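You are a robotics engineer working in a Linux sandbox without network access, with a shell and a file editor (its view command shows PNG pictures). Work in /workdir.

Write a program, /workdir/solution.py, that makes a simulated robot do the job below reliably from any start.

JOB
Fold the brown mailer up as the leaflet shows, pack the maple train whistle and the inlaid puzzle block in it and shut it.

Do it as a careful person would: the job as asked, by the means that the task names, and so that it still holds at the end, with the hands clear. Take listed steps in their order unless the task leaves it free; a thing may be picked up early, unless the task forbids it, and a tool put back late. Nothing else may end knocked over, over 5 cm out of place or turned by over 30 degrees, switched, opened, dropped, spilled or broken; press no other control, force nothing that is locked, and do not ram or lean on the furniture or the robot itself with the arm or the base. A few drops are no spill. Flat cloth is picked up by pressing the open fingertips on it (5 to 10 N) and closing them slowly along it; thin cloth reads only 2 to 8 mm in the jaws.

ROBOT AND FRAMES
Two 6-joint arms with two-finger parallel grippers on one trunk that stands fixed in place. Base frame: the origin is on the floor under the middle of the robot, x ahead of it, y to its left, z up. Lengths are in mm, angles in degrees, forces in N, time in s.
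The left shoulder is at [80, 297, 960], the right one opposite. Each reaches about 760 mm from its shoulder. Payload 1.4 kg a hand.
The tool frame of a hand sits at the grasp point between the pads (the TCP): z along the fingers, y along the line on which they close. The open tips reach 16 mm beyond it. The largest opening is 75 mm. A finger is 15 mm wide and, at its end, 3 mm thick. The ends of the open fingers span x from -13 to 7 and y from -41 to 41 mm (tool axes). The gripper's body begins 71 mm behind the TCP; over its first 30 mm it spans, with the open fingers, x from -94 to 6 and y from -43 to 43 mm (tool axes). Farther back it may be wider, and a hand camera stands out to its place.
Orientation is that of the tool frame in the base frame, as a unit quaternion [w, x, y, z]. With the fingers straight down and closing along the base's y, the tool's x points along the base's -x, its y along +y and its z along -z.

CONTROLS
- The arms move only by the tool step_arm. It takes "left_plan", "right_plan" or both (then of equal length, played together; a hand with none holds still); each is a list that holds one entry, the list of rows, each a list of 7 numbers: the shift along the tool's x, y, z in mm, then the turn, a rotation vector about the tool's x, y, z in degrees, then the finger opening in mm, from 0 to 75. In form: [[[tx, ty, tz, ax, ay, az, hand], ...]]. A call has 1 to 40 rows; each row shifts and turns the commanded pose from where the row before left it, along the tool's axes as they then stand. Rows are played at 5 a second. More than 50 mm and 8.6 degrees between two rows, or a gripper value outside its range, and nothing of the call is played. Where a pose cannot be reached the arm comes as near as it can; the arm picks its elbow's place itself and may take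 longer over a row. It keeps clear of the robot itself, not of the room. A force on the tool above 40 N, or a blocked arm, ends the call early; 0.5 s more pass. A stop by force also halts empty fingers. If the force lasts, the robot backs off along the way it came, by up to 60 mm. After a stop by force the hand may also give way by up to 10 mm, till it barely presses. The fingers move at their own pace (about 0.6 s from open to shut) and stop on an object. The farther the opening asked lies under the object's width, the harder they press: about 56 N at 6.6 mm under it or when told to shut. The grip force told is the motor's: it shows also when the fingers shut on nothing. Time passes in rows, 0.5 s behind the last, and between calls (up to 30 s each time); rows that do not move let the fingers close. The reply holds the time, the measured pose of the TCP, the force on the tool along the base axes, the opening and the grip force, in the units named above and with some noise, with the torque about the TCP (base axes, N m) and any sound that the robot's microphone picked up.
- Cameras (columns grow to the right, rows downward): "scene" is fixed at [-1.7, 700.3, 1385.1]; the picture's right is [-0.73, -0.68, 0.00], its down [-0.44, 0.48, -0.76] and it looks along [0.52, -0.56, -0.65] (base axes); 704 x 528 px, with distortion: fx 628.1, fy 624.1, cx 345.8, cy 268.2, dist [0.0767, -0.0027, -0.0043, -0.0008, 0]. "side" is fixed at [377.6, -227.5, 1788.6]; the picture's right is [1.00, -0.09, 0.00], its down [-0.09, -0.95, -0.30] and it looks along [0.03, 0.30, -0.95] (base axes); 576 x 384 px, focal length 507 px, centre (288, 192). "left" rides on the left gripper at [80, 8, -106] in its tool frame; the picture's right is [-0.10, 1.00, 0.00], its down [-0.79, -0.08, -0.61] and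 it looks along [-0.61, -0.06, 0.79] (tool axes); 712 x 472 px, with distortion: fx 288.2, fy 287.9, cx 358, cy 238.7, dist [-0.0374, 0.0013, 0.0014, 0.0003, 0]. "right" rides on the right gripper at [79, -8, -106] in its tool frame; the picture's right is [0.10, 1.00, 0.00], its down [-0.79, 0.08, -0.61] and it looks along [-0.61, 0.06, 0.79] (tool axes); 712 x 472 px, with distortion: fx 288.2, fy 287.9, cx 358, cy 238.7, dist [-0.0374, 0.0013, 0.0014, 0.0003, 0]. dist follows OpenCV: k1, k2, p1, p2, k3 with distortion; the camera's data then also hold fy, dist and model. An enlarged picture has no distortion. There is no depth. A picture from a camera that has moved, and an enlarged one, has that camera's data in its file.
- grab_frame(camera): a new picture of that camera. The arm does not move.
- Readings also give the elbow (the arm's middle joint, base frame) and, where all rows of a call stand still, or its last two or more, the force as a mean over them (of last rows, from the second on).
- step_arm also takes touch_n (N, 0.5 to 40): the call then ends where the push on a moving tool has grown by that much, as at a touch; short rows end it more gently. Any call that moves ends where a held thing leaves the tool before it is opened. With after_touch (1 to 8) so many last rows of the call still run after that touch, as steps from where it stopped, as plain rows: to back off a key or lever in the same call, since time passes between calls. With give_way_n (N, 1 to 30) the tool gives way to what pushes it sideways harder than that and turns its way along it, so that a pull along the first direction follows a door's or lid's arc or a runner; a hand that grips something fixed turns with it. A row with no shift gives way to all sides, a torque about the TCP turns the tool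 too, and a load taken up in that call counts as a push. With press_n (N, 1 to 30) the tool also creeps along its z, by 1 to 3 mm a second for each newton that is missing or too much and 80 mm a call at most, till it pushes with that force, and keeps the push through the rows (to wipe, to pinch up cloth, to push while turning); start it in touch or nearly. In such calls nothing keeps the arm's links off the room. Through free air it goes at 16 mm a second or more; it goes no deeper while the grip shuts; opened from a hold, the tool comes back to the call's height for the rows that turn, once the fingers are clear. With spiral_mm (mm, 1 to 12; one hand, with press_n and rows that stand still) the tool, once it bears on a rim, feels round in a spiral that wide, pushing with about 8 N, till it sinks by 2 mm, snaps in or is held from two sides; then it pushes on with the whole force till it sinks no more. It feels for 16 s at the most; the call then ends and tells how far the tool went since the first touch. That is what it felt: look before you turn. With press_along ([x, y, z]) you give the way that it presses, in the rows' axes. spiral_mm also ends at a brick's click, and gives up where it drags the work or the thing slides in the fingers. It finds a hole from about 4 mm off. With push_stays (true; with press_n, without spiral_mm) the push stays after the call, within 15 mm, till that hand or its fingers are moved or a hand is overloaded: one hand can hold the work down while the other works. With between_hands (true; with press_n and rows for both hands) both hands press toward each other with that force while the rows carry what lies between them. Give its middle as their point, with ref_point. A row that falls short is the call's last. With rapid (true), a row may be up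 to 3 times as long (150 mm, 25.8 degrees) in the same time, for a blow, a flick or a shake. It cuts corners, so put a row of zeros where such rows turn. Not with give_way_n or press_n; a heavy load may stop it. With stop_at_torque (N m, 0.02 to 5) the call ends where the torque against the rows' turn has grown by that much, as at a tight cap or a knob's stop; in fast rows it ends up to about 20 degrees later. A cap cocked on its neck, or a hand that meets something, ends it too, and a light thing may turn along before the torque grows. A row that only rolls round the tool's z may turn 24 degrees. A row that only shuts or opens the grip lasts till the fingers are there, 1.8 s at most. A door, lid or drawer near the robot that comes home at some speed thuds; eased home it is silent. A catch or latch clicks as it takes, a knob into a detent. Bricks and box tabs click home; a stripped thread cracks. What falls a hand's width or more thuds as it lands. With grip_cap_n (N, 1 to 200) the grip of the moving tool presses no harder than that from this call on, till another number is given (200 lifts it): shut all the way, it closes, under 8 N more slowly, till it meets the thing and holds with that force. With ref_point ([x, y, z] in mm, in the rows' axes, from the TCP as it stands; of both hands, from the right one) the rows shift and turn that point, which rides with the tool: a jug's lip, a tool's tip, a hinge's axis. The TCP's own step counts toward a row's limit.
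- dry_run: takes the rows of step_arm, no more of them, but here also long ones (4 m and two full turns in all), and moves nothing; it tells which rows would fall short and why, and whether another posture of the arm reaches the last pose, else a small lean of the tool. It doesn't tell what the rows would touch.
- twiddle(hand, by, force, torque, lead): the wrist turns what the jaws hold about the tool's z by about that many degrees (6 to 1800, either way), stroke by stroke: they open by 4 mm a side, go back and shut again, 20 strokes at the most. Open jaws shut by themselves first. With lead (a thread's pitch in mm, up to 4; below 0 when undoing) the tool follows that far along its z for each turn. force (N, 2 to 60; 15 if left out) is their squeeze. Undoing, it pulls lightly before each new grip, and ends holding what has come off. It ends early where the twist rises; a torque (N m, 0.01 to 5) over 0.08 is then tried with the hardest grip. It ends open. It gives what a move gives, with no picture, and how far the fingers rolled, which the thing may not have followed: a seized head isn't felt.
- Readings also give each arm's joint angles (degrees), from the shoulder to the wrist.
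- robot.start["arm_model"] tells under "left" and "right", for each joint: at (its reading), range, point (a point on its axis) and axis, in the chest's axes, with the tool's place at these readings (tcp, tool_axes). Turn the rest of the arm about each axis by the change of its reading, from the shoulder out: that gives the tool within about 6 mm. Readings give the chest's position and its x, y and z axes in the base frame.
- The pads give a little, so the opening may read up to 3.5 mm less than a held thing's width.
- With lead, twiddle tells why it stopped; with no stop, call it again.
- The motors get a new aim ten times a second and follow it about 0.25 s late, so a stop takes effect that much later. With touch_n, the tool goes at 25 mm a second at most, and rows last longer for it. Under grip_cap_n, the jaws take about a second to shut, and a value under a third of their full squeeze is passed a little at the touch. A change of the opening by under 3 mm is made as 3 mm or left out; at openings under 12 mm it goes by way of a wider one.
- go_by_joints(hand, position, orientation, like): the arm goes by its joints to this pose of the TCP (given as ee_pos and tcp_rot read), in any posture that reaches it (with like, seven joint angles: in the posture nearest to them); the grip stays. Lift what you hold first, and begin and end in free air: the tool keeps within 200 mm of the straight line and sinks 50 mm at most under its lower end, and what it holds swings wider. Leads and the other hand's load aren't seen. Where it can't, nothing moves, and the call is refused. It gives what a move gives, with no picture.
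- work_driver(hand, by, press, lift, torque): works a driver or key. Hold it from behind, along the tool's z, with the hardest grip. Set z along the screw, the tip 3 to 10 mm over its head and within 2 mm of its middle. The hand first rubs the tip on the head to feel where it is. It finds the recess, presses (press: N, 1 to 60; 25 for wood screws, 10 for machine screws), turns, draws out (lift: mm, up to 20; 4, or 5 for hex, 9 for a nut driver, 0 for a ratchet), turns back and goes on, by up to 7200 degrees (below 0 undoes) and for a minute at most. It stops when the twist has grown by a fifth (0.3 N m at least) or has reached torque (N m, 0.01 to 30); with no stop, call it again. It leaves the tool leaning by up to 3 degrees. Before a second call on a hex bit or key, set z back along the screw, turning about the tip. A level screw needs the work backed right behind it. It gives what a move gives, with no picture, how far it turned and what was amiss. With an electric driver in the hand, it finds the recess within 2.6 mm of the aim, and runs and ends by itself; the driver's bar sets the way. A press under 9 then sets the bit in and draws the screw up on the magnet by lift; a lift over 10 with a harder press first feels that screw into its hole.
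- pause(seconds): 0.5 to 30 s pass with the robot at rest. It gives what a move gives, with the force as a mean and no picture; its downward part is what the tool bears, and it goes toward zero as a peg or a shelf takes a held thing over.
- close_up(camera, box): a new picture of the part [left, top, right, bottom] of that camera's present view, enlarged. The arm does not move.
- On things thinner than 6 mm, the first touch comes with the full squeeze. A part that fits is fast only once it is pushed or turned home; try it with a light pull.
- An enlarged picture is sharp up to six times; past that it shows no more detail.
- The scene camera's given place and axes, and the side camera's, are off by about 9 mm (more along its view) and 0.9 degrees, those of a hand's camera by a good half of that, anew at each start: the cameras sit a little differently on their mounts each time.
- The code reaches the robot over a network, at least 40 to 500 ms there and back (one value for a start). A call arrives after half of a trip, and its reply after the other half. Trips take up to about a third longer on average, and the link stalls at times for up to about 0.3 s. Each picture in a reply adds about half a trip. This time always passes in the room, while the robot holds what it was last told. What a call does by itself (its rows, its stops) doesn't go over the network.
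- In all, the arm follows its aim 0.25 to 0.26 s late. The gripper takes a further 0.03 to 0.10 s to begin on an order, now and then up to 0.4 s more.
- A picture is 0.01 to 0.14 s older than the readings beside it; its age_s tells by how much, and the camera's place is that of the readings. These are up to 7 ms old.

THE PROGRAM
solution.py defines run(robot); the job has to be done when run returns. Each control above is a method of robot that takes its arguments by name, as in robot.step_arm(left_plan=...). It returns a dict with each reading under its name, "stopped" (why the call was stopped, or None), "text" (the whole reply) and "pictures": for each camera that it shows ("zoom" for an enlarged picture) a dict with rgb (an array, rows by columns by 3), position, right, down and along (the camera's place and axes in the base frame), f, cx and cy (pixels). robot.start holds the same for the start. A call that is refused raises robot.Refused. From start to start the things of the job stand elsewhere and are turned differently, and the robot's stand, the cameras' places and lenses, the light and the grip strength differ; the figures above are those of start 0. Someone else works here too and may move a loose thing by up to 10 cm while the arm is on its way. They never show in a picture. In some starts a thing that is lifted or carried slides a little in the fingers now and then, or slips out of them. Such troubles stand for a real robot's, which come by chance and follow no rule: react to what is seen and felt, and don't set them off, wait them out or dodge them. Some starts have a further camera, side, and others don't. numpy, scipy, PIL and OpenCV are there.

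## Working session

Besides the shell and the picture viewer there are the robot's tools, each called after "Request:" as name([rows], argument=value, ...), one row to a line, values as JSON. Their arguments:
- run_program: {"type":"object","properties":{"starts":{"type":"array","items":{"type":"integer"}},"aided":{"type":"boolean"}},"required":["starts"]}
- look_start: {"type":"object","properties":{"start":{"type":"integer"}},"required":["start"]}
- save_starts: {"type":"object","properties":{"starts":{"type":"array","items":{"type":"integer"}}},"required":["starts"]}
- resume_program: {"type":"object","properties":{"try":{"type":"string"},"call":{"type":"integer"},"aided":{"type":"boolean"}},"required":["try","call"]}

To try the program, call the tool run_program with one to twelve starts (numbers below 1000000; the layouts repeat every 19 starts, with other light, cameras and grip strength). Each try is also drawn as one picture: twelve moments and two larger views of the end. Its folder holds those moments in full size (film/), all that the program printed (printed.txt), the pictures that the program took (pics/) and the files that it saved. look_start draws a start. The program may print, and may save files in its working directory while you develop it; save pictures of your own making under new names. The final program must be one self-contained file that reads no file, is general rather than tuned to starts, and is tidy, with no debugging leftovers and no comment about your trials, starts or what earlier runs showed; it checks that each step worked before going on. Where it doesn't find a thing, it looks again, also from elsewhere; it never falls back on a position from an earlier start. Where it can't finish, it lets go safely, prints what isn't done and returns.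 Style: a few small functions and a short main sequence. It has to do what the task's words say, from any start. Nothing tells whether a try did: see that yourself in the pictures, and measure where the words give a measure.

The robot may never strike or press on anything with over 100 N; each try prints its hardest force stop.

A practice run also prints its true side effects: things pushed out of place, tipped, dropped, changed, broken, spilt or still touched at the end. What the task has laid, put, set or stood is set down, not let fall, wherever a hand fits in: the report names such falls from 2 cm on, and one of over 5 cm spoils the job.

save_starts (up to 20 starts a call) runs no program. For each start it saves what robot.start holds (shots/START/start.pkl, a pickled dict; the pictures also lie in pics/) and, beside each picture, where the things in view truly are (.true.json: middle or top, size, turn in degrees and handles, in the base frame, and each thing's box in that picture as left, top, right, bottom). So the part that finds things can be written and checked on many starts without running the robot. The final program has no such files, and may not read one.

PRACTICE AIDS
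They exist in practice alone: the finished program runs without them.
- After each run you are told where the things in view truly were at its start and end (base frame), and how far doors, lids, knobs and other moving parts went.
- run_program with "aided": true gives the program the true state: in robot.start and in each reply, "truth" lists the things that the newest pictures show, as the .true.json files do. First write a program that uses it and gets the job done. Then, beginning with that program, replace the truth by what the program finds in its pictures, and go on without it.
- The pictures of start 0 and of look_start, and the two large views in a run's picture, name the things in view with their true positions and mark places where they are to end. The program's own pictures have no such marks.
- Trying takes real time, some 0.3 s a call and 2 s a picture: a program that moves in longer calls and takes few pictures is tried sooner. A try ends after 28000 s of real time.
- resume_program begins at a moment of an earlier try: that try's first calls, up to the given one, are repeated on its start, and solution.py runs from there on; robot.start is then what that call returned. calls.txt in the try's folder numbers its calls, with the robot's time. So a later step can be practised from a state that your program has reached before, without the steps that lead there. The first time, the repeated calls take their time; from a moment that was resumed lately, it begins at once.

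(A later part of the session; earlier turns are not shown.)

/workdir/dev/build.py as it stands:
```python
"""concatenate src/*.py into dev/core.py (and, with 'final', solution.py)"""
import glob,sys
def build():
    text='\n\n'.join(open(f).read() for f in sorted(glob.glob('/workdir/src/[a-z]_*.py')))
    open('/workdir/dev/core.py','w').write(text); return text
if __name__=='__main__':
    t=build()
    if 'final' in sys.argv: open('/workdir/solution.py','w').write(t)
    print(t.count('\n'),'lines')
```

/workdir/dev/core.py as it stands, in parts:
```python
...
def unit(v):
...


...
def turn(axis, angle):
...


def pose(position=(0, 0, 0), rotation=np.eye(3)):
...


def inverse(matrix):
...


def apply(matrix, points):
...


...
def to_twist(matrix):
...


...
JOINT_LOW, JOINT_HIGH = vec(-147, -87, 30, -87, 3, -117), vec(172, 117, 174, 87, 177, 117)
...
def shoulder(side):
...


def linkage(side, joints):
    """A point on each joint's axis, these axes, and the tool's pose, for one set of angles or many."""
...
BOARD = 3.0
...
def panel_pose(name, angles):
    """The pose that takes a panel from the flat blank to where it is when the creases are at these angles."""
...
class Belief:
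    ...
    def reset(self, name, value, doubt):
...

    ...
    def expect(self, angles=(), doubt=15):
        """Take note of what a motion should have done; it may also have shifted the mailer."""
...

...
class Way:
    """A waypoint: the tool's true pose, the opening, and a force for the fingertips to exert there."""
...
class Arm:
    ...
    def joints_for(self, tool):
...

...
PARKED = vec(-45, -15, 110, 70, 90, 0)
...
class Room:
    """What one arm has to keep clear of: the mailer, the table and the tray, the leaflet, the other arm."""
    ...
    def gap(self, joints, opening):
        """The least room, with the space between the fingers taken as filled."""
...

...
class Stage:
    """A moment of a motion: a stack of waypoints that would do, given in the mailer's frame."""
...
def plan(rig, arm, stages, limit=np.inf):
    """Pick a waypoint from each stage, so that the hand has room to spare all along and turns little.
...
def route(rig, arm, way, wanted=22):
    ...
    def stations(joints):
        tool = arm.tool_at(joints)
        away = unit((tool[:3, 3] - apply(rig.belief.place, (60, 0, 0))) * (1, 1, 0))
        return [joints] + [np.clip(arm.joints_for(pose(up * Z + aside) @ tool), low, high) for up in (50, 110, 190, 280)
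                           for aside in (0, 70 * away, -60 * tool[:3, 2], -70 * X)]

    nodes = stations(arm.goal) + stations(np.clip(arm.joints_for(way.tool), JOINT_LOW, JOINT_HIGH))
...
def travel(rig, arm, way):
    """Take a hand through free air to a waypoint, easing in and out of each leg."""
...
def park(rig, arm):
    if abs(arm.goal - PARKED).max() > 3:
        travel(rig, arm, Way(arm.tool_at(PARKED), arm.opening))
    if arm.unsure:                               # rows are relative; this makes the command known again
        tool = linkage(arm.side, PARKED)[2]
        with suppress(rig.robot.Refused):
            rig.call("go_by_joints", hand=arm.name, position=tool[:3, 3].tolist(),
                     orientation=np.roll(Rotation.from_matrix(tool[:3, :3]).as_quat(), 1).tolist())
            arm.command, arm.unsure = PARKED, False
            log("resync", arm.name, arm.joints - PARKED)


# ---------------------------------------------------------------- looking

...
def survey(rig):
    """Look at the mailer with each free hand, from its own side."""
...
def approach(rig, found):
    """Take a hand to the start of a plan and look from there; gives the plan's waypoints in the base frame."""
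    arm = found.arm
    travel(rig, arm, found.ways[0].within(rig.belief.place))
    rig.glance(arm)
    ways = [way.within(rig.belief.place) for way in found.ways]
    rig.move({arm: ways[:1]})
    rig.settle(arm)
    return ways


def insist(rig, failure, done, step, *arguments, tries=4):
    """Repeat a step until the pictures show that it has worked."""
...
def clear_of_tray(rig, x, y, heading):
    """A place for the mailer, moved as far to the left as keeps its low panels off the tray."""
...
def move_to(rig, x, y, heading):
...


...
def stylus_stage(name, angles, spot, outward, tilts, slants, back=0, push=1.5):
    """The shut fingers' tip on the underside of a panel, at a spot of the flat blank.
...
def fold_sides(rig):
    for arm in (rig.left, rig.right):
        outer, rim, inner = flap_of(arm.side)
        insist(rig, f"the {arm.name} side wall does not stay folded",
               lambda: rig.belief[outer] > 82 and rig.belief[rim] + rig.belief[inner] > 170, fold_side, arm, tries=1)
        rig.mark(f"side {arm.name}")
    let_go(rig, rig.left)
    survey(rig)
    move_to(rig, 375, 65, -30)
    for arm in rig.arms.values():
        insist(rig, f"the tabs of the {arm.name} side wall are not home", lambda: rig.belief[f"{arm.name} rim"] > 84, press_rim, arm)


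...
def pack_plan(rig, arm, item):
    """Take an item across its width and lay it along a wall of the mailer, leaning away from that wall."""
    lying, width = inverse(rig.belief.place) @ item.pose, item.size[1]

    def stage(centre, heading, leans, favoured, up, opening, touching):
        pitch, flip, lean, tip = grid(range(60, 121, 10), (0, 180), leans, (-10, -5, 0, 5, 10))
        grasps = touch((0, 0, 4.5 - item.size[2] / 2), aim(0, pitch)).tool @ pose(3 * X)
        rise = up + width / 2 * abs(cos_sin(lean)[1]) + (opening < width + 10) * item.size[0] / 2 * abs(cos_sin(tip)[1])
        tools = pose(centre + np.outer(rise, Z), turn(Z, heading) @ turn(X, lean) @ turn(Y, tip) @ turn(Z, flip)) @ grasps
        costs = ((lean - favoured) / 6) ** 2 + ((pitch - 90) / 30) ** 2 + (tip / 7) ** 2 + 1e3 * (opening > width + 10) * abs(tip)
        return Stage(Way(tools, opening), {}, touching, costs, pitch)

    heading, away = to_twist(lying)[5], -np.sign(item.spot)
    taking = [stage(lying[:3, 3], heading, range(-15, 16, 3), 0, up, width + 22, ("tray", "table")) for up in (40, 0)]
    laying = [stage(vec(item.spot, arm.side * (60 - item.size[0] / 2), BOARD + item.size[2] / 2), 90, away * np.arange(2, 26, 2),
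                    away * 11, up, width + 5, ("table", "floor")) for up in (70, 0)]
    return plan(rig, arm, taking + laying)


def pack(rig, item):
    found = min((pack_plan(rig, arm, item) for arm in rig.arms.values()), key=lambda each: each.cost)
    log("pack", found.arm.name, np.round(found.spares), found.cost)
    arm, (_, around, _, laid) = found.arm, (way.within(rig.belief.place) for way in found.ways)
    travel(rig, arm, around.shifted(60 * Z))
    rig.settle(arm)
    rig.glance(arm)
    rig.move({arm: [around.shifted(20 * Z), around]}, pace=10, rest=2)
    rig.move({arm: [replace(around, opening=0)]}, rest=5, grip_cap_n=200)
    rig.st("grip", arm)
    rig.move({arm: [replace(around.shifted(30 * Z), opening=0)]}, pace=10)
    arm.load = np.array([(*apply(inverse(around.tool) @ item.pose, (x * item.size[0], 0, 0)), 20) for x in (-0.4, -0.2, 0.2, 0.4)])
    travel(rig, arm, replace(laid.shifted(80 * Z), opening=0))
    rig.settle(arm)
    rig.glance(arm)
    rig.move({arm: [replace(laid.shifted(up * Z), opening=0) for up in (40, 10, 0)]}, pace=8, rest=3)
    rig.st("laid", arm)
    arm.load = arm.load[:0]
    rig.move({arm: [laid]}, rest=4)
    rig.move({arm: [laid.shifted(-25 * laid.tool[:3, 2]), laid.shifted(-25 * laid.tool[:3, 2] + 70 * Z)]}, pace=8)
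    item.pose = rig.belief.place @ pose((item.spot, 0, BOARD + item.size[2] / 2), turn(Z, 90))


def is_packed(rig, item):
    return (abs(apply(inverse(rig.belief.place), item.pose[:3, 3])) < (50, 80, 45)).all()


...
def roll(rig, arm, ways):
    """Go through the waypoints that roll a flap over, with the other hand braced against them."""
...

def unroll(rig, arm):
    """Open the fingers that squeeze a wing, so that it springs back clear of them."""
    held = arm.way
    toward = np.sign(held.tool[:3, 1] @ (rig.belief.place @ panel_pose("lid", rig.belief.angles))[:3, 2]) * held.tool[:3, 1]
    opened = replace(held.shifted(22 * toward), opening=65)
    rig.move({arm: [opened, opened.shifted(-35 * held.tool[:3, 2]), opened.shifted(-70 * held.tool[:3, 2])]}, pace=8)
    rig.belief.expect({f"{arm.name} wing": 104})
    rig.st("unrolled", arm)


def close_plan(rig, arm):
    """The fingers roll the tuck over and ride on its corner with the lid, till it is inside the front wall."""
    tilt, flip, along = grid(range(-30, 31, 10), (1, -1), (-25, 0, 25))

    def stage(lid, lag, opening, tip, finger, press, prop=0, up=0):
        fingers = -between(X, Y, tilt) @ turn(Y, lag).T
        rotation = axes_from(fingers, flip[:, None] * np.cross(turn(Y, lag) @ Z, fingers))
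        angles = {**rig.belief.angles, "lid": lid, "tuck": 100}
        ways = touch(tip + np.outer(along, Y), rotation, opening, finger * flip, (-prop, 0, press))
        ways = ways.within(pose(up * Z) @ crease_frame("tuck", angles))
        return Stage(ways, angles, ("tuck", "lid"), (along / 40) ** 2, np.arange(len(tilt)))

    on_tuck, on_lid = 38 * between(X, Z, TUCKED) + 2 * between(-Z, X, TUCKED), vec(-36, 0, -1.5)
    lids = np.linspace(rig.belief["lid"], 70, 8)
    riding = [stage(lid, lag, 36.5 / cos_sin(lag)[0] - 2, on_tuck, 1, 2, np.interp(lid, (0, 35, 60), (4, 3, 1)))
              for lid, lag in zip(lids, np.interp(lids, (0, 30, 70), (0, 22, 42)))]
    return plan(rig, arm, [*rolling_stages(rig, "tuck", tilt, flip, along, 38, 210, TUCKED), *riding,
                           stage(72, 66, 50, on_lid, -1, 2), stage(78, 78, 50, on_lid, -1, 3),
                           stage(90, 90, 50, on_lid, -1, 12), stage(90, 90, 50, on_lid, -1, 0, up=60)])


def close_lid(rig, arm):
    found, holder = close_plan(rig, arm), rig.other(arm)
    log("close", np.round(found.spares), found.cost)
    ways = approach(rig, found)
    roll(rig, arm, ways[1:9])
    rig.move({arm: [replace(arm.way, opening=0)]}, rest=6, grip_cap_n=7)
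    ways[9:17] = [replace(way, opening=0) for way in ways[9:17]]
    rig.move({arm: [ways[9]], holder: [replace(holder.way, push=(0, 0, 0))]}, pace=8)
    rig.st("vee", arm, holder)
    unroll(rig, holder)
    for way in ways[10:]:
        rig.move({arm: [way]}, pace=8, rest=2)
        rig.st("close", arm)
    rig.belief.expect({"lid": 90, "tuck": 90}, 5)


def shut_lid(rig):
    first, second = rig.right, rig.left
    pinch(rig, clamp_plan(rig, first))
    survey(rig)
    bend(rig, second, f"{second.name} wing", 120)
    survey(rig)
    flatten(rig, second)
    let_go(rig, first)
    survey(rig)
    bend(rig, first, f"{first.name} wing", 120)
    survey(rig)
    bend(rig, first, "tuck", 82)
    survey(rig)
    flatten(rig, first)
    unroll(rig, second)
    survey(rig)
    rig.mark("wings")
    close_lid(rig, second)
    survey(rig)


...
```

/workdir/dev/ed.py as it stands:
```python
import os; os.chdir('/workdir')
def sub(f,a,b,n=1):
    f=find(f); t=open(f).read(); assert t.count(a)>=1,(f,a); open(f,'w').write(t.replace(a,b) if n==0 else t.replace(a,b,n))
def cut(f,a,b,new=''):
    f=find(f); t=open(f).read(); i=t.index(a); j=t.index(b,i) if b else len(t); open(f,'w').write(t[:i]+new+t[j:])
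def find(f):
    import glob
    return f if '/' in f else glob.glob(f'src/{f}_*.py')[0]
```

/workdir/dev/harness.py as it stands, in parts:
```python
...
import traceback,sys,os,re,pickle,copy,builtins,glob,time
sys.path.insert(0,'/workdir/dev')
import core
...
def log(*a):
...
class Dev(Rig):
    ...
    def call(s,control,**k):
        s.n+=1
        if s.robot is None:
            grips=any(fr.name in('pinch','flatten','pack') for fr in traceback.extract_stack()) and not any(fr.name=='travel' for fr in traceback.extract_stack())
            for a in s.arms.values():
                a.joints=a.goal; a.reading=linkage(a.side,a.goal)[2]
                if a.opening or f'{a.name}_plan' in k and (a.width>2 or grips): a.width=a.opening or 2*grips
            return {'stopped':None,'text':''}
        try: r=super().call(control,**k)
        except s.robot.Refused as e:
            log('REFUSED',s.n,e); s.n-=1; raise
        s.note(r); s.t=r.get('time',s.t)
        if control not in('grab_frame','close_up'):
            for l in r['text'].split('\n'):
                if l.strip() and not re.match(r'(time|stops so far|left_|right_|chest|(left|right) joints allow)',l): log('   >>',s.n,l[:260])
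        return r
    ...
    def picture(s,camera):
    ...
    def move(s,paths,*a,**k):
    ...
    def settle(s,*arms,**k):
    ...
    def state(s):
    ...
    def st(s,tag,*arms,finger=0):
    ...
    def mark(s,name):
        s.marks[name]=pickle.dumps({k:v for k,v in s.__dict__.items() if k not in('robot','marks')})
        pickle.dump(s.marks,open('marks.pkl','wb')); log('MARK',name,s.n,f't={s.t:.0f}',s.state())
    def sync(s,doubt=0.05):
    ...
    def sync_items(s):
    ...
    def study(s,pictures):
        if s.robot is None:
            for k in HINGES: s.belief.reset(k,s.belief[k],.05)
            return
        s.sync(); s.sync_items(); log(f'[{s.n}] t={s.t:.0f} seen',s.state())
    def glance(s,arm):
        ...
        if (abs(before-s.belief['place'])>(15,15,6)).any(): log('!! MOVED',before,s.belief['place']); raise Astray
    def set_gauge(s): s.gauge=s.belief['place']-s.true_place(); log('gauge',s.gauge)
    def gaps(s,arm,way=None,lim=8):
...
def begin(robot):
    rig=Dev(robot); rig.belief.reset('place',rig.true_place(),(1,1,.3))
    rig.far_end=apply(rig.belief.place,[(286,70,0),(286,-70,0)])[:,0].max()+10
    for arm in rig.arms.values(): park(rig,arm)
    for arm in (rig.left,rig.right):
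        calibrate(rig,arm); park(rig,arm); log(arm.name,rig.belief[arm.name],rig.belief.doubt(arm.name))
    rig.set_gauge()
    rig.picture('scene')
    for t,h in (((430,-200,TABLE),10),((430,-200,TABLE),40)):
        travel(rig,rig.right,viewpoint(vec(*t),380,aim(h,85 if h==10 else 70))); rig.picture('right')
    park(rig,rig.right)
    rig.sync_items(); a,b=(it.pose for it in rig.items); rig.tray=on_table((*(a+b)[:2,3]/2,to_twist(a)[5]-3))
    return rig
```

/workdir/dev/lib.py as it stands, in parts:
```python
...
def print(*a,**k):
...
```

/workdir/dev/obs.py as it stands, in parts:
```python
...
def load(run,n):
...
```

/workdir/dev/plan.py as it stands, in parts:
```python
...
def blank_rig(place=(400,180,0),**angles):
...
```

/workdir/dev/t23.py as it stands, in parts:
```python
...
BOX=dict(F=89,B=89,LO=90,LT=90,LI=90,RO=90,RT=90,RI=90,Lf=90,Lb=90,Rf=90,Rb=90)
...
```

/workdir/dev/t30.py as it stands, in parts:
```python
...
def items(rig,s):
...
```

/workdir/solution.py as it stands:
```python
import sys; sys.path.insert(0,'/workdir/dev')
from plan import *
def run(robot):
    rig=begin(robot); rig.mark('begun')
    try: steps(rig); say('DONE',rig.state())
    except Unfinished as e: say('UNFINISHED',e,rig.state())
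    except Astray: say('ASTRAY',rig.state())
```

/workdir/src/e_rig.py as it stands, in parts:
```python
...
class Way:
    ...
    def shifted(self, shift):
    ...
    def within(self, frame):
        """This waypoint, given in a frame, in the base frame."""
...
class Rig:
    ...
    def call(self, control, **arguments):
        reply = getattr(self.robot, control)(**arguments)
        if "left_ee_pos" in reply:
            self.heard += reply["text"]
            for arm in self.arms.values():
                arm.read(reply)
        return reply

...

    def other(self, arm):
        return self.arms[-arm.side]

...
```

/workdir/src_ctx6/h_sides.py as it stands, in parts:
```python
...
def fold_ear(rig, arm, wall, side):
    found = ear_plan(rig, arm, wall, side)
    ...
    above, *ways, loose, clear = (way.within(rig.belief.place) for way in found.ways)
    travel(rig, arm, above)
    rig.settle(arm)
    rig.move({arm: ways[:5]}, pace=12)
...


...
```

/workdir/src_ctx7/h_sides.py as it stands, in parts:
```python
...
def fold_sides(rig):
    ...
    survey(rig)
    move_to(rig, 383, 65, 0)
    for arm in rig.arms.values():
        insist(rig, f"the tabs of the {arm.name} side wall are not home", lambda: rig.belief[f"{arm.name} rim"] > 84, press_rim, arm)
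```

```bash
cd /workdir; cat > /tmp/e2.py <<'EOF'
import sys; sys.path.insert(0,'/workdir/dev')
from ed import *
cut('f','    if arm.unsure:','# ---------------------------------------------------------------- looking','''    if arm.unsure:                               # rows are relative; this makes the command known again
        tool = linkage(arm.side, PARKED)[2]
        rig.call("go_by_joints", hand=arm.name, position=tool[:3, 3].tolist(),
                 orientation=np.roll(Rotation.from_matrix(tool[:3, :3]).as_quat(), 1).tolist())
        arm.command, arm.unsure = PARKED, False
        log("resync", arm.name, arm.joints - PARKED)


''')
sub('e','''        reply = getattr(self.robot, control)(**arguments)
''','''        try:
            reply = getattr(self.robot, control)(**arguments)
        except self.robot.Refused as refusal:
            return {"stopped": "refused", "text": str(refusal)}
''')
sub('h','move_to(rig, 375, 65, -30)','move_to(rig, 375, 65, -35)')
cut('i','def pack(rig, item):','def is_packed','''def pick_up(rig, arm, item, around):
    """Grip an item as it is seen to lie from just above it, and lift it."""
    grasp = inverse(item.pose) @ around.tool
    travel(rig, arm, around.shifted(60 * Z))
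    rig.settle(arm)
    rig.spot(arm, item)
    around = replace(around, tool=item.pose @ grasp)
    rig.move({arm: [around.shifted(35 * Z)]}, pace=10)
    rig.settle(arm)
    rig.move({arm: [around]}, pace=8, rest=2)
    rig.move({arm: [replace(around, opening=0)]}, rest=5, grip_cap_n=200)
    rig.st("grip", arm)
    if abs(arm.width - item.size[1] + 1) > 4:
        rig.move({arm: [around, around.shifted(60 * Z)]}, pace=10)
        raise Astray
    rig.move({arm: [replace(around.shifted(30 * Z), opening=0)]}, pace=10)
    arm.load = np.array([(*apply(inverse(grasp), (x * item.size[0], 0, 0)), 20) for x in (-0.4, -0.2, 0.2, 0.4)])


def lay_down(rig, arm, item, laid):
    travel(rig, arm, replace(laid.shifted(80 * Z), opening=0))
    arm.load = arm.load[:0]
    if not arm.holds:
        raise Astray
    rig.settle(arm)
    rig.glance(arm)
    rig.move({arm: [replace(laid.shifted(up * Z), opening=0) for up in (40, 10, 0)]}, pace=8, rest=3)
    rig.st("laid", arm)
    rig.move({arm: [laid]}, rest=4)
    rig.move({arm: [laid.shifted(-25 * laid.tool[:3, 2]), laid.shifted(-25 * laid.tool[:3, 2] + 70 * Z)]}, pace=8)
    item.pose = rig.belief.place @ pose((item.spot, 0, BOARD + item.size[2] / 2), turn(Z, 90))


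def pack(rig, item):
    found = min((pack_plan(rig, arm, item) for arm in rig.arms.values()), key=lambda each: each.cost)
    log("pack", found.arm.name, np.round(found.spares), found.cost)
    _, around, _, laid = (way.within(rig.belief.place) for way in found.ways)
    pick_up(rig, found.arm, item, around)
    lay_down(rig, found.arm, item, laid)


''')
sub('e','''    def other(self''','''    def spot(self, arm, item):
        pass

    def other(self''')
sub('dev/harness.py','''    def set_gauge''','''    def spot(s,arm,item):
        if s.robot is None: return
        s.picture(arm.name); before=item.pose; s.sync_items(); d=to_twist(inverse(before)@item.pose)
        if np.linalg.norm(d[:2])>15 or abs(d[5])>10: log('!! ITEM MOVED',d); raise Astray
    def set_gauge''')
sub('dev/harness.py',"log(f'[{s.n}] t={s.t:.0f} seen',s.state())","log(f'[{s.n}] t={s.t:.0f} seen',s.state(),*[apply(inverse(s.belief.place),it.pose[:3,3]) for it in s.items if is_packed(s,it)])")
sub('dev/harness.py','''        try: r=super().call(control,**k)
        except s.robot.Refused as e:
            log('REFUSED',s.n,e); s.n-=1; raise
''','''        r=super().call(control,**k)
        if r.get('stopped')=='refused': log('REFUSED',s.n,r['text']); s.n-=1; return r
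''')
cut('j','def unroll(rig, arm):','def close_plan','''def unroll(rig, arm):
    """Open the fingers that squeeze a wing, so that it springs back clear of them."""
    held = Way(arm.tool, 0)
    inward = np.sign(held.tool[:3, 1] @ (rig.belief.place @ panel_pose("lid", rig.belief.angles))[:3, 2]) * held.tool[:3, 1]
    for opening, shift in ((25, 3), (50, 14), (75, 26)):
        rig.move({arm: [replace(held.shifted(shift * inward), opening=opening)]}, pace=6, rest=2)
    rig.move({arm: [arm.way.shifted(-back * held.tool[:3, 2]) for back in (35, 70)]}, pace=8)
    rig.belief.expect({f"{arm.name} wing": 104})
    rig.st("unrolled", arm)


def back_up(rig, arm):
    """Set the shut fingers behind the back wall, so that the mailer cannot slide away from the other hand."""
    def stage(back):
        return stylus_stage("back", rig.belief.angles, (84, arm.side * 15), arm.side * Y, (10, 20, 30, 40), (25, 35, 45, 55), back, 0)

    found = plan(rig, arm, [stage(50), stage(0)])
    log("back up", np.round(found.spares), found.cost)
    near, there = (way.within(rig.belief.place) for way in found.ways)
    travel(rig, arm, near)
    rig.settle(arm)
    rig.move({arm: [there]}, pace=8)
    return near


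''')
sub('j','''    unroll(rig, holder)
    for way in ways[10:]:
        rig.move({arm: [way]}, pace=8, rest=2)
        rig.st("close", arm)
''','''    unroll(rig, holder)
    away = back_up(rig, holder)
    for way in ways[10:]:
        rig.move({arm: [way]}, pace=8, rest=2)
        rig.st("close", arm, holder)
    rig.move({holder: [away]}, pace=15)
''')
sub('j','np.interp(lid, (0, 35, 60), (4, 3, 1))','np.interp(lid, (0, 60), (4, 3))')
sub('m','''    shut_lid(rig)''','''    move_to(rig, 383, 65, 0)
    rig.mark("placed")
    shut_lid(rig)''')
EOF
python3 /tmp/e2.py; cd dev; python3 build.py; (python3 t27.py 9 & python3 t27.py 0; wait); grep -v "^\[" /tmp/dry/9/log.txt | tail -32 | cut -c1-200;  grep -v "^\[" /tmp/dry/0/log.txt | tail -22 | cut -c1-200
```

```text
1557 lines
9 86 s 280 calls
0 94 s 288 calls
latch room 26
latch room 27
latch room 22
latch room 10
MARK side left 162 t=0 
--- fold_side right
--- take_hold left
--- take_hold left
pinch left [ 7. 13. 11.] 0.5
side [28. 18. 23. 40. 52. 28. 18. 11. 14. 12. 11. 10. 10. 10. 10. 10. 12.] 2.7835386782294185
MARK squeezed right 183 t=0 
latch room 36
latch room 27
latch room 13
latch room -1
MARK side right 191 t=0 
--- drag [375.  65. -35.]
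pinch right [20. 19.  9.  9.  9.  9.  9.  9.] 0.4
--- press_rim left
rim [5. 4. 4. 4. 4. 4. 4. 4. 5.] 2.2041101430751446
--- press_rim right
rim [5. 4. 4. 4. 4. 4. 4. 4. 5.] 2.2123669186579056
MARK open 240 t=0 
--- pack whistle
pack right [24. 15.  1.  1.] 7.475919907367245
--- pack whistle
pack right [24. 15.  1.  1.] 7.475919907367245
--- pack whistle
pack right [24. 15.  1.  1.] 7.475919907367245
--- pack whistle
pack right [24. 15.  1.  1.] 7.475919907367245
UNFINISHED the whistle is not in the mailer
MARK squeezed right 183 t=0 
latch room 33
latch room 19
latch room 6
latch room -7
MARK side right 191 t=0 
--- drag [375.  65. -35.]
pinch right [22. 17.  9.  9.  9.  9.  9.  9.] 0.4
--- press_rim left
rim [5. 4. 4. 4. 4. 4. 4. 4. 5.] 2.2041101430751446
--- press_rim right
rim [5. 4. 4. 4. 4. 4. 4. 4. 5.] 2.2123669186579056
MARK open 240 t=0 
--- pack whistle
pack right [ 5.  7.  1. -1.] 13.922196603313154
--- pack whistle
pack right [ 5.  7.  1. -1.] 13.922196603313154
--- pack whistle
pack right [ 5.  7.  1. -1.] 13.922196603313154
--- pack whistle
pack right [ 5.  7.  1. -1.] 13.922196603313154
UNFINISHED the whistle is not in the mailer
```

```bash
cd /workdir; cat > /tmp/e3.py <<'EOF'
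import sys; sys.path.insert(0,'/workdir/dev')
from ed import *
sub('dev/harness.py','''            return {'stopped':None,'text':''}
''','''            fr=sys._getframe()
            while fr and fr.f_code.co_name not in('pick_up','lay_down'): fr=fr.f_back
            if fr and fr.f_locals['arm'].opening==0: fr.f_locals['arm'].width=fr.f_locals['item'].size[1]-1
            return {'stopped':None,'text':''}
''')
EOF
python3 /tmp/e3.py; cd dev;(python3 t27.py 9 & python3 t27.py 0; wait); for s in 9 0; do grep -A100 "MARK open" /tmp/dry/$s/log.txt | grep -v "^\[" | cut -c1-200; done; grep '!!' /tmp/dry/[09]/log.txt
```

```text
9 87 s 261 calls
0 100 s 261 calls
MARK open 240 t=0 
--- pack whistle
pack right [24. 15.  1.  1.] 7.475919907367245
--- pack puzzle block
pack right [21. 16.  5.  1.] 3.633081214608997
UNFINISHED the right hand finds no free way
MARK open 240 t=0 
--- pack whistle
pack right [ 5.  7.  1. -1.] 13.922196603313154
!! reach 250 (-16, 1, 'right', [52.0, 74.0, 14.0, 91.0, 106.0, -3.0])
--- pack puzzle block
pack right [17. 16.  5.  1.] 9.19716851641395
UNFINISHED the right hand finds no free way
/tmp/dry/0/log.txt:!! reach 250 (-16, 1, 'right', [52.0, 74.0, 14.0, 91.0, 106.0, -3.0])
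```

```bash
cd /workdir/dev; cat > t31.py <<'EOF'
from t30 import *
import core
rig=blank_rig((375,65,-35),**BOX); items(rig,9)
keep=core.route
def r(rig,arm,way,wanted=22):
    room=Room(rig,arm)
    for q in (arm.goal,np.clip(arm.joints_for(way.tool),JOINT_LOW,JOINT_HIGH)):
        g=room.gap(q,max(arm.opening,way.opening)); print(q.round(),round(g),{k:round(float(v)) for k,v in room.last.items() if v<15})
    return keep(rig,arm,way,wanted)
core.route=r
pack(rig,rig.items[1])
EOF
python3 t31.py 2>&1 | tail -12
```

```text
[-45. -15. 110.  70.  90.   0.] 120 {}
[ 13.  53.  62.  64.  90. -78.] 45 {}
[ 13.  55.  65.  59.  90. -78.] 0 {'table': 15, 'tray': -7}
[49. 53. 55. 66. 83. -5.] 23 {}
```

```bash
cd /workdir/dev; sed -i 's/^pack(rig,rig.items\[1\])/pack(rig,rig.items[1]); print("survey"); survey(rig)/' t31.py; python3 t31.py 2>&1 | tail -22; tail -5 /tmp/dry/9/log.txt | cut -c1-200
```

```text
[-45. -15. 110.  70.  90.   0.] 120 {}
[ 13.  53.  62.  64.  90. -78.] 45 {}
[ 13.  55.  65.  59.  90. -78.] 0 {'table': 15, 'tray': -7}
[49. 53. 55. 66. 83. -5.] 23 {}
survey
[49. 52. 54. 69. 83. -6.] 15 {'tuck': 13}
[-45. -15. 110.  70.  90.  -0.] 120 {}
[-45. -15. 110.  70.  90.   0.] 120 {}
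[ 15.   7.  97.  65.  68. -63.] 102 {}
[ 15.   7.  97.  65.  68. -63.] 103 {}
[-45. -15. 110.  70.  90.  -0.] 120 {}
[-45. -15. 110.  70.  90.  -0.] 120 {}
[ 62.  15.  88.  61. 109.  49.] 86 {}
[ 62.  15.  88.  61. 109.  49.] 86 {}
[-45. -15. 110.  70.  90.  -0.] 120 {}
[248] laid r[32.4 -8.  12.1] F[0 0 0] w31/0 
--- pack puzzle block
pack right [21. 16.  5.  1.] 3.633081214608997
[260] grip r[ 301.4 -163.7    8. ] F[0 0 0] w47/0 
UNFINISHED the right hand finds no free way
```

```bash
cd /workdir/dev; cat > t31.py <<'EOF'
from t30 import *
import core
marks=pickle.load(open('/tmp/dry/9/marks.pkl','rb'))
rig=Dev.__new__(Dev); rig.__dict__.update(pickle.loads(marks['open'])); rig.robot=None; rig.marks={}
keep=core.route
def r(rig,arm,way,wanted=22):
    room=Room(rig,arm)
    for q in (arm.goal,np.clip(arm.joints_for(way.tool),JOINT_LOW,JOINT_HIGH)):
        g=room.gap(q,max(arm.opening,way.opening)); print(q.round(),round(g),{k:round(float(v)) for k,v in room.last.items() if v<15})
    return keep(rig,arm,way,wanted)
core.route=r
print(rig.belief['place'],rig.belief.angles)
pack(rig,rig.items[0]); survey(rig); print('block'); pack(rig,rig.items[1])
EOF
python3 t31.py 2>&1 | tail -32 | cut -c1-200
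```

```text
[-45. -15. 110.  70.  90.  -0.] 120 {}
[-45. -15. 110.  70.  90.  -0.] 120 {}
[ 15.   7.  97.  65.  68. -63.] 106 {}
[ 15.   7.  97.  65.  68. -63.] 106 {}
[-45. -15. 110.  70.  90.  -0.] 120 {}
[-45. -15. 110.  70.  90.  -0.] 120 {}
[ 62.  15.  88.  61. 109.  49.] 86 {}
[ 62.  15.  88.  61. 109.  49.] 86 {}
[-45. -15. 110.  70.  90.  -0.] 120 {}
block
[-45. -15. 110.  70.  90.  -0.] 120 {}
[ 13.  53.  62.  64.  90. -78.] 45 {}
[ 13.  55.  65.  59.  90. -78.] 0 {'table': 15, 'tray': -7}
[49. 62. 40. 78. 82. -6.] 23 {}
Traceback (most recent call last):
  File "/workdir/dev/t31.py", line 13, in <module>
    pack(rig,rig.items[0]); survey(rig); print('block'); pack(rig,rig.items[1])
                                                         ~~~~^^^^^^^^^^^^^^^^^^
  File "/workdir/dev/core.py", line 1376, in pack
    lay_down(rig, found.arm, item, laid)
    ~~~~~~~~^^^^^^^^^^^^^^^^^^^^^^^^^^^^
  File "/workdir/dev/core.py", line 1358, in lay_down
    travel(rig, arm, replace(laid.shifted(80 * Z), opening=0))
    ~~~~~~^^^^^^^^^^^^^^^^^^^^^^^^^^^^^^^^^^^^^^^^^^^^^^^^^^^^
  File "/workdir/dev/core.py", line 821, in travel
    for joints in route(rig, arm, way):
                  ~~~~~^^^^^^^^^^^^^^^
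  File "/workdir/dev/t31.py", line 10, in r
    return keep(rig,arm,way,wanted)
  File "/workdir/dev/core.py", line 815, in route
    raise Unfinished(f"the {arm.name} hand finds no free way")
core.Unfinished: the right hand finds no free way
```

```bash
cd /workdir; cat > /tmp/e4.py <<'EOF'
import sys; sys.path.insert(0,'/workdir/dev')
from ed import *
sub('f','''        return [joints] + [np.clip(arm.joints_for(pose(up * Z + aside) @ tool), low, high) for up in (50, 110, 190, 280)
                           for aside in (0, 70 * away, -60 * tool[:3, 2], -70 * X)]
''','''        home = unit((shoulder(arm.side) - tool[:3, 3]) * (1, 1, 0))
        shifts = [up * Z + aside for up in (50, 110, 190, 280) for aside in (0, 70 * away, -60 * tool[:3, 2], -70 * X, 140 * home)]
        return [joints, *np.clip(arm.joints_for(pose(shifts + [20 * Z + 70 * home]) @ tool), low, high)]
''')
sub('i','for up in (40, 0)]','for up in (55, 0)]')
sub('i','up, width + 5, ("table", "floor")) for up in (70, 0)]','up, width + 5, ("table", "floor")) for up in (80, 0)]')
sub('i','travel(rig, arm, around.shifted(60 * Z))','travel(rig, arm, around.shifted(55 * Z))')
sub('i','[around, around.shifted(60 * Z)]','[around, around.shifted(55 * Z)]')
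sub('i','return Stage(Way(tools, opening), {}, touching, costs, pitch)','return Stage(Way(tools, opening), {}, touching, costs, pitch + 0.01 * lean * (opening > width + 10) * 0)')
sub('i','pitch + 0.01 * lean * (opening > width + 10) * 0)','pitch)')
EOF
python3 /tmp/e4.py; cd dev; python3 build.py; (python3 t27.py 9 & python3 t27.py 0; wait); for s in 9 0; do grep -A100 "MARK open" /tmp/dry/$s/log.txt | grep -v "^\[" | cut -c1-200; done; grep '!!' /tmp/dry/[09]/log.txt
```

```text
1558 lines
9 87 s 398 calls
0 95 s 402 calls
MARK open 240 t=0 
--- pack whistle
pack right [24. 15.  1.  1.] 7.399274454920075
--- pack puzzle block
pack right [19. 16.  3.  1.] 3.846843464898767
MARK packed 271 t=0 
--- drag [383.  65.   0.]
pinch right [ 1. 11.  9.  9.  9.  9.  9.  9.] 1.1
MARK placed 284 t=0 
pinch right [ 8. 11.  9.] 0.3
pinch left [ 9. 19. 17. 17. 17. 17. 17. 17. 14.] 4.4
flatten [ 5. 14. 13.  9. 12. 12. 12. 12. 12.] 1.3692205054047213
pinch right [23. 23. 17. 17. 17. 17. 17. 17. 14.] 4.4
pinch right [19. 21. 15. 15. 15. 15. 15. 15.  6.] 2.2
flatten [ 3.  7.  9.  9. 11.  8.  4.  1. -1.] 3.3118139675055853
MARK wings 362 t=0 
close [-1. 10. 15. 17. 15. 10.  8. 24. 25. 26. 29. 27. 28. 27. 24. 26. 11. 21. 19.  7. 44.] 5.044650983643646
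back up [10.  4.] 0.4485679855453557
MARK open 240 t=0 
--- pack whistle
pack right [ 5.  7.  2. -1.] 13.841736229125097
!! reach 251 (-16, 1, 'right', [52.0, 74.0, 14.0, 91.0, 106.0, -3.0])
--- pack puzzle block
pack right [16. 16.  3.  1.] 9.411266639667677
MARK packed 274 t=0 
--- drag [383.  95.   0.]
pinch right [ 1. 11.  9.  9.  9.  8.  8.  8.] 1.2
MARK placed 287 t=0 
pinch right [15. 16.  5.] 0.3
pinch left [ 1. 11. 11. 17. 17. 17. 17. 17. 14.] 5.1
flatten [ 6. 20. 13.  9. 23. 23. 21. 19. 18.] 2.4510533694127976
pinch right [25. 23. 17. 17. 17. 17. 17. 17. 14.] 4.4
pinch right [19. 21. 15. 15. 15. 15. 15. 15.  9.] 2.1
flatten [ 6. 10. 12.  9. 12.  8.  4.  1. -1.] 2.9858325039833873
MARK wings 365 t=0 
close [-1. 10. 15. 17. 15. 10.  8. 23. 24. 25. 29. 27. 28. 27. 24. 26. 11. 21. 19.  7. 43.] 5.276285256203884
back up [9. 4.] 0.49114057541297906
/tmp/dry/0/log.txt:!! reach 251 (-16, 1, 'right', [52.0, 74.0, 14.0, 91.0, 106.0, -3.0])
```

```bash
cd /workdir; cat > /tmp/e5.py <<'EOF'
import sys; sys.path.insert(0,'/workdir/dev')
from ed import *
sub('i','def pick_up(rig, arm, item, around):','def pick_up(rig, arm, item, above, around):')
sub('i','travel(rig, arm, around.shifted(55 * Z))','travel(rig, arm, above)')
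sub('i','[around, around.shifted(55 * Z)]','[around, above]')
sub('i','def lay_down(rig, arm, item, laid):','def lay_down(rig, arm, item, above, laid):')
sub('i','replace(laid.shifted(80 * Z), opening=0)','replace(above, opening=0)')
sub('i','[replace(laid.shifted(up * Z), opening=0) for up in (40, 10, 0)]','[replace(laid.shifted(up * Z), opening=0) for up in (55, 10, 0)]')
sub('i','[laid.shifted(-25 * laid.tool[:3, 2]), laid.shifted(-25 * laid.tool[:3, 2] + 70 * Z)]','[laid.shifted(-25 * laid.tool[:3, 2]), above]')
sub('i','''    _, around, _, laid = (way.within(rig.belief.place) for way in found.ways)
    pick_up(rig, found.arm, item, around)
    lay_down(rig, found.arm, item, laid)
''','''    ways = [way.within(rig.belief.place) for way in found.ways]
    pick_up(rig, found.arm, item, *ways[:2])
    lay_down(rig, found.arm, item, *ways[2:])
''')
EOF
python3 /tmp/e5.py; cd dev; python3 build.py; cat > t32.py <<'EOF'
from t30 import *
for s in range(19):
    rig=blank_rig((380,65,-30),**BOX); items(rig,s); pl=clear_of_tray(rig,380,65,-30); rig.belief.reset('place',pl,.1)
    out=[]
    for it in rig.items:
        r,t=min((spy(pack_plan,rig,a,it) for a in rig.arms.values()),key=lambda e:e[0].cost); q=[r.arm.joints_for(w.within(rig.belief.place).tool)[2] for w in r.ways]
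        out.append(f'{r.arm.name[0]} {t} el{min(q):.0f}')
    print(s,pl[1],rig.tray[:2,3],*out,sep=' | ')
EOF
python3 t32.py; cat layouts.py | head -30
```

```text
1558 lines
0 | 65.0 | [ 477.5 -120.5] | r c14 3j6 3j6 1lid -0lid el63 | r c10 12j4 13j6 6lid -1tuck el52
1 | 65.0 | [ 301.5 -303.5] | r c13 19plat 13plat 1lid -0lid el63 | r c12 35plat 16tray 5lid -1F el49
2 | 65.0 | [ 520.  -189.5] | r c9 20j6 15tray 1lid -0lid el63 | r c6 12j3 9j3 6lid -1tuck el44
3 | 80.0 | [ 483.5 -130.5] | r c7 34j4 15tray 1lid -0lid el56 | r c5 31j4 15tray 6lid 0tuck el56
4 | 85.0 | [ 479. -134.] | r c13 37j4 15tray 1lid -0lid el54 | r c13 6j3 8RW 3j3 0tuck el38
5 | 65.0 | [ 498.5 -213. ] | r c14 37j4 15tray 1lid -0lid el63 | r c13 11j4 16tray 5lid -1F el46
6 | 65.0 | [ 581.5 -348. ] | r c11 1j6 1j6 1tuck -0lid el48 | r c12 3j3 10j3 7lid -1F el38
7 | 65.0 | [ 278. -254.] | r c8 33j3 0plat 1tuck -0lid el48 | r c4 42j3 16tray 5lid -1F el49
8 | 95.0 | [ 480.5 -108. ] | r c6 23RW 15tray 1lid -0lid el48 | r c4 27j3 15tray 6lid 1F el48
9 | 65.0 | [ 484.5 -243. ] | r c8 24j6 15tray 1lid -0lid el63 | r c5 21j4 15tray 6lid -1tuck el65
10 | 65.0 | [ 508. -146.] | r c14 7j6 7j6 1tuck -0lid el48 | r c10 12j6 12j6 5lid -1F el49
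11 | 65.0 | [ 407. -336.] | r c9 49j4 15tray 1lid -0lid el63 | r c7 32j4 16tray 5lid -1F el49
12 | 95.0 | [ 382.5 -176.5] | r c8 5RW 5RW 0lid -1lid el73 | r c4 45j4 15tray 6lid 1F el48
13 | 75.0 | [ 465.5 -147. ] | r c6 32j4 15tray 1lid -0lid el59 | r c4 18RW 16tray 5lid -1F el43
14 | 65.0 | [ 476. -279.] | r c19 42j4 15tray 1lid -0lid el63 | r c18 19j4 16tray 5lid -1F el49
15 | 65.0 | [ 426.  -316.5] | r c22 -4j6 -4j6 1tuck -0lid el48 | r c16 0j6 0j6 1j3 -0tuck el36
16 | 65.0 | [ 338.  -275.5] | r c7 31j3 15tray 1lid -0lid el63 | r c4 41j6 15tray 6lid -1tuck el65
17 | 65.0 | [ 523.5 -150. ] | r c17 31j4 15tray 1lid -0lid el63 | r c17 6j3 13j3 4lid -1tuck el41
18 | 65.0 | [ 383.5 -267.5] | r c6 44j3 15tray 1lid -0lid el63 | r c3 34j4 16tray 5lid -1F el49
import json,glob,numpy as np
from geo import *
def truth(s):
    d={}
    for f in glob.glob(f'/workdir/shots/{s}/pics/*.true.json'):
        for t in json.load(open(f))['things']: d[t['name'].replace('brown mailer ','')]=t
    return d
if __name__=='__main__':
  for s in range(19):
    d=truth(s); m=d.get('brown mailer'); t=d.get('order tray')
    if not m: print(s,list(d)); continue
    B=T([*m['centre'][:2],740],rot([0,0,1],m['yaw']+90))
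    others=[(k,v['centre'],v.get('size')) for k,v in d.items() if 'moves' not in v and k not in('brown mailer','inside','order tray','maple train whistle','inlaid puzzle block')]
    print(s,m['centre'][:2],(m['yaw']+90+180)%360-180,'tray',t and (t['centre'][:2],t['size'][:2],t['yaw'],tf(inv(B),t['centre']).round()[:2]),[ (d[k]['centre'][:2],d[k]['yaw']) for k in('maple train whistle','inlaid puzzle block') if k in d],others)
```

```bash
cd /workdir; cat > /tmp/e6.py <<'EOF'
import sys; sys.path.insert(0,'/workdir/dev')
from ed import *
sub('h','move_to(rig, 375, 65, -35)','move_to(rig, 380, 65, -30)')
sub('i','''    item.pose = rig.belief.place @ pose((item.spot, 0, BOARD + item.size[2] / 2), turn(Z, 90))
''','''    item.pose = rig.belief.place @ pose((item.spot, 0, BOARD + item.size[2] / 2), turn(Z, 90))
    rig.picture(arm.name)
''')
sub('dev/harness.py',"        s.sync(); s.sync_items(); log(f'[{s.n}] t=","        s.picture('scene'); s.sync(); s.sync_items(); log(f'[{s.n}] t=")
sub('dev/harness.py',"log('MARK',name,s.n,f't={s.t:.0f}',s.state())","log('MARK',name,s.n,f't={s.t:.0f}',s.state(),time.strftime('%H:%M'))")
sub('h','''    for arm in rig.arms.values():
        insist(rig, f"the tabs''','''    rig.mark("turned")
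    for arm in rig.arms.values():
        insist(rig, f"the tabs''')
EOF
python3 /tmp/e6.py; cd dev; python3 build.py; cat ../solution.py
```

```text
1560 lines
import sys; sys.path.insert(0,'/workdir/dev')
from plan import *
def run(robot):
    rig=begin(robot); rig.mark('begun')
    try: steps(rig); say('DONE',rig.state())
    except Unfinished as e: say('UNFINISHED',e,rig.state())
    except Astray: say('ASTRAY',rig.state())
```

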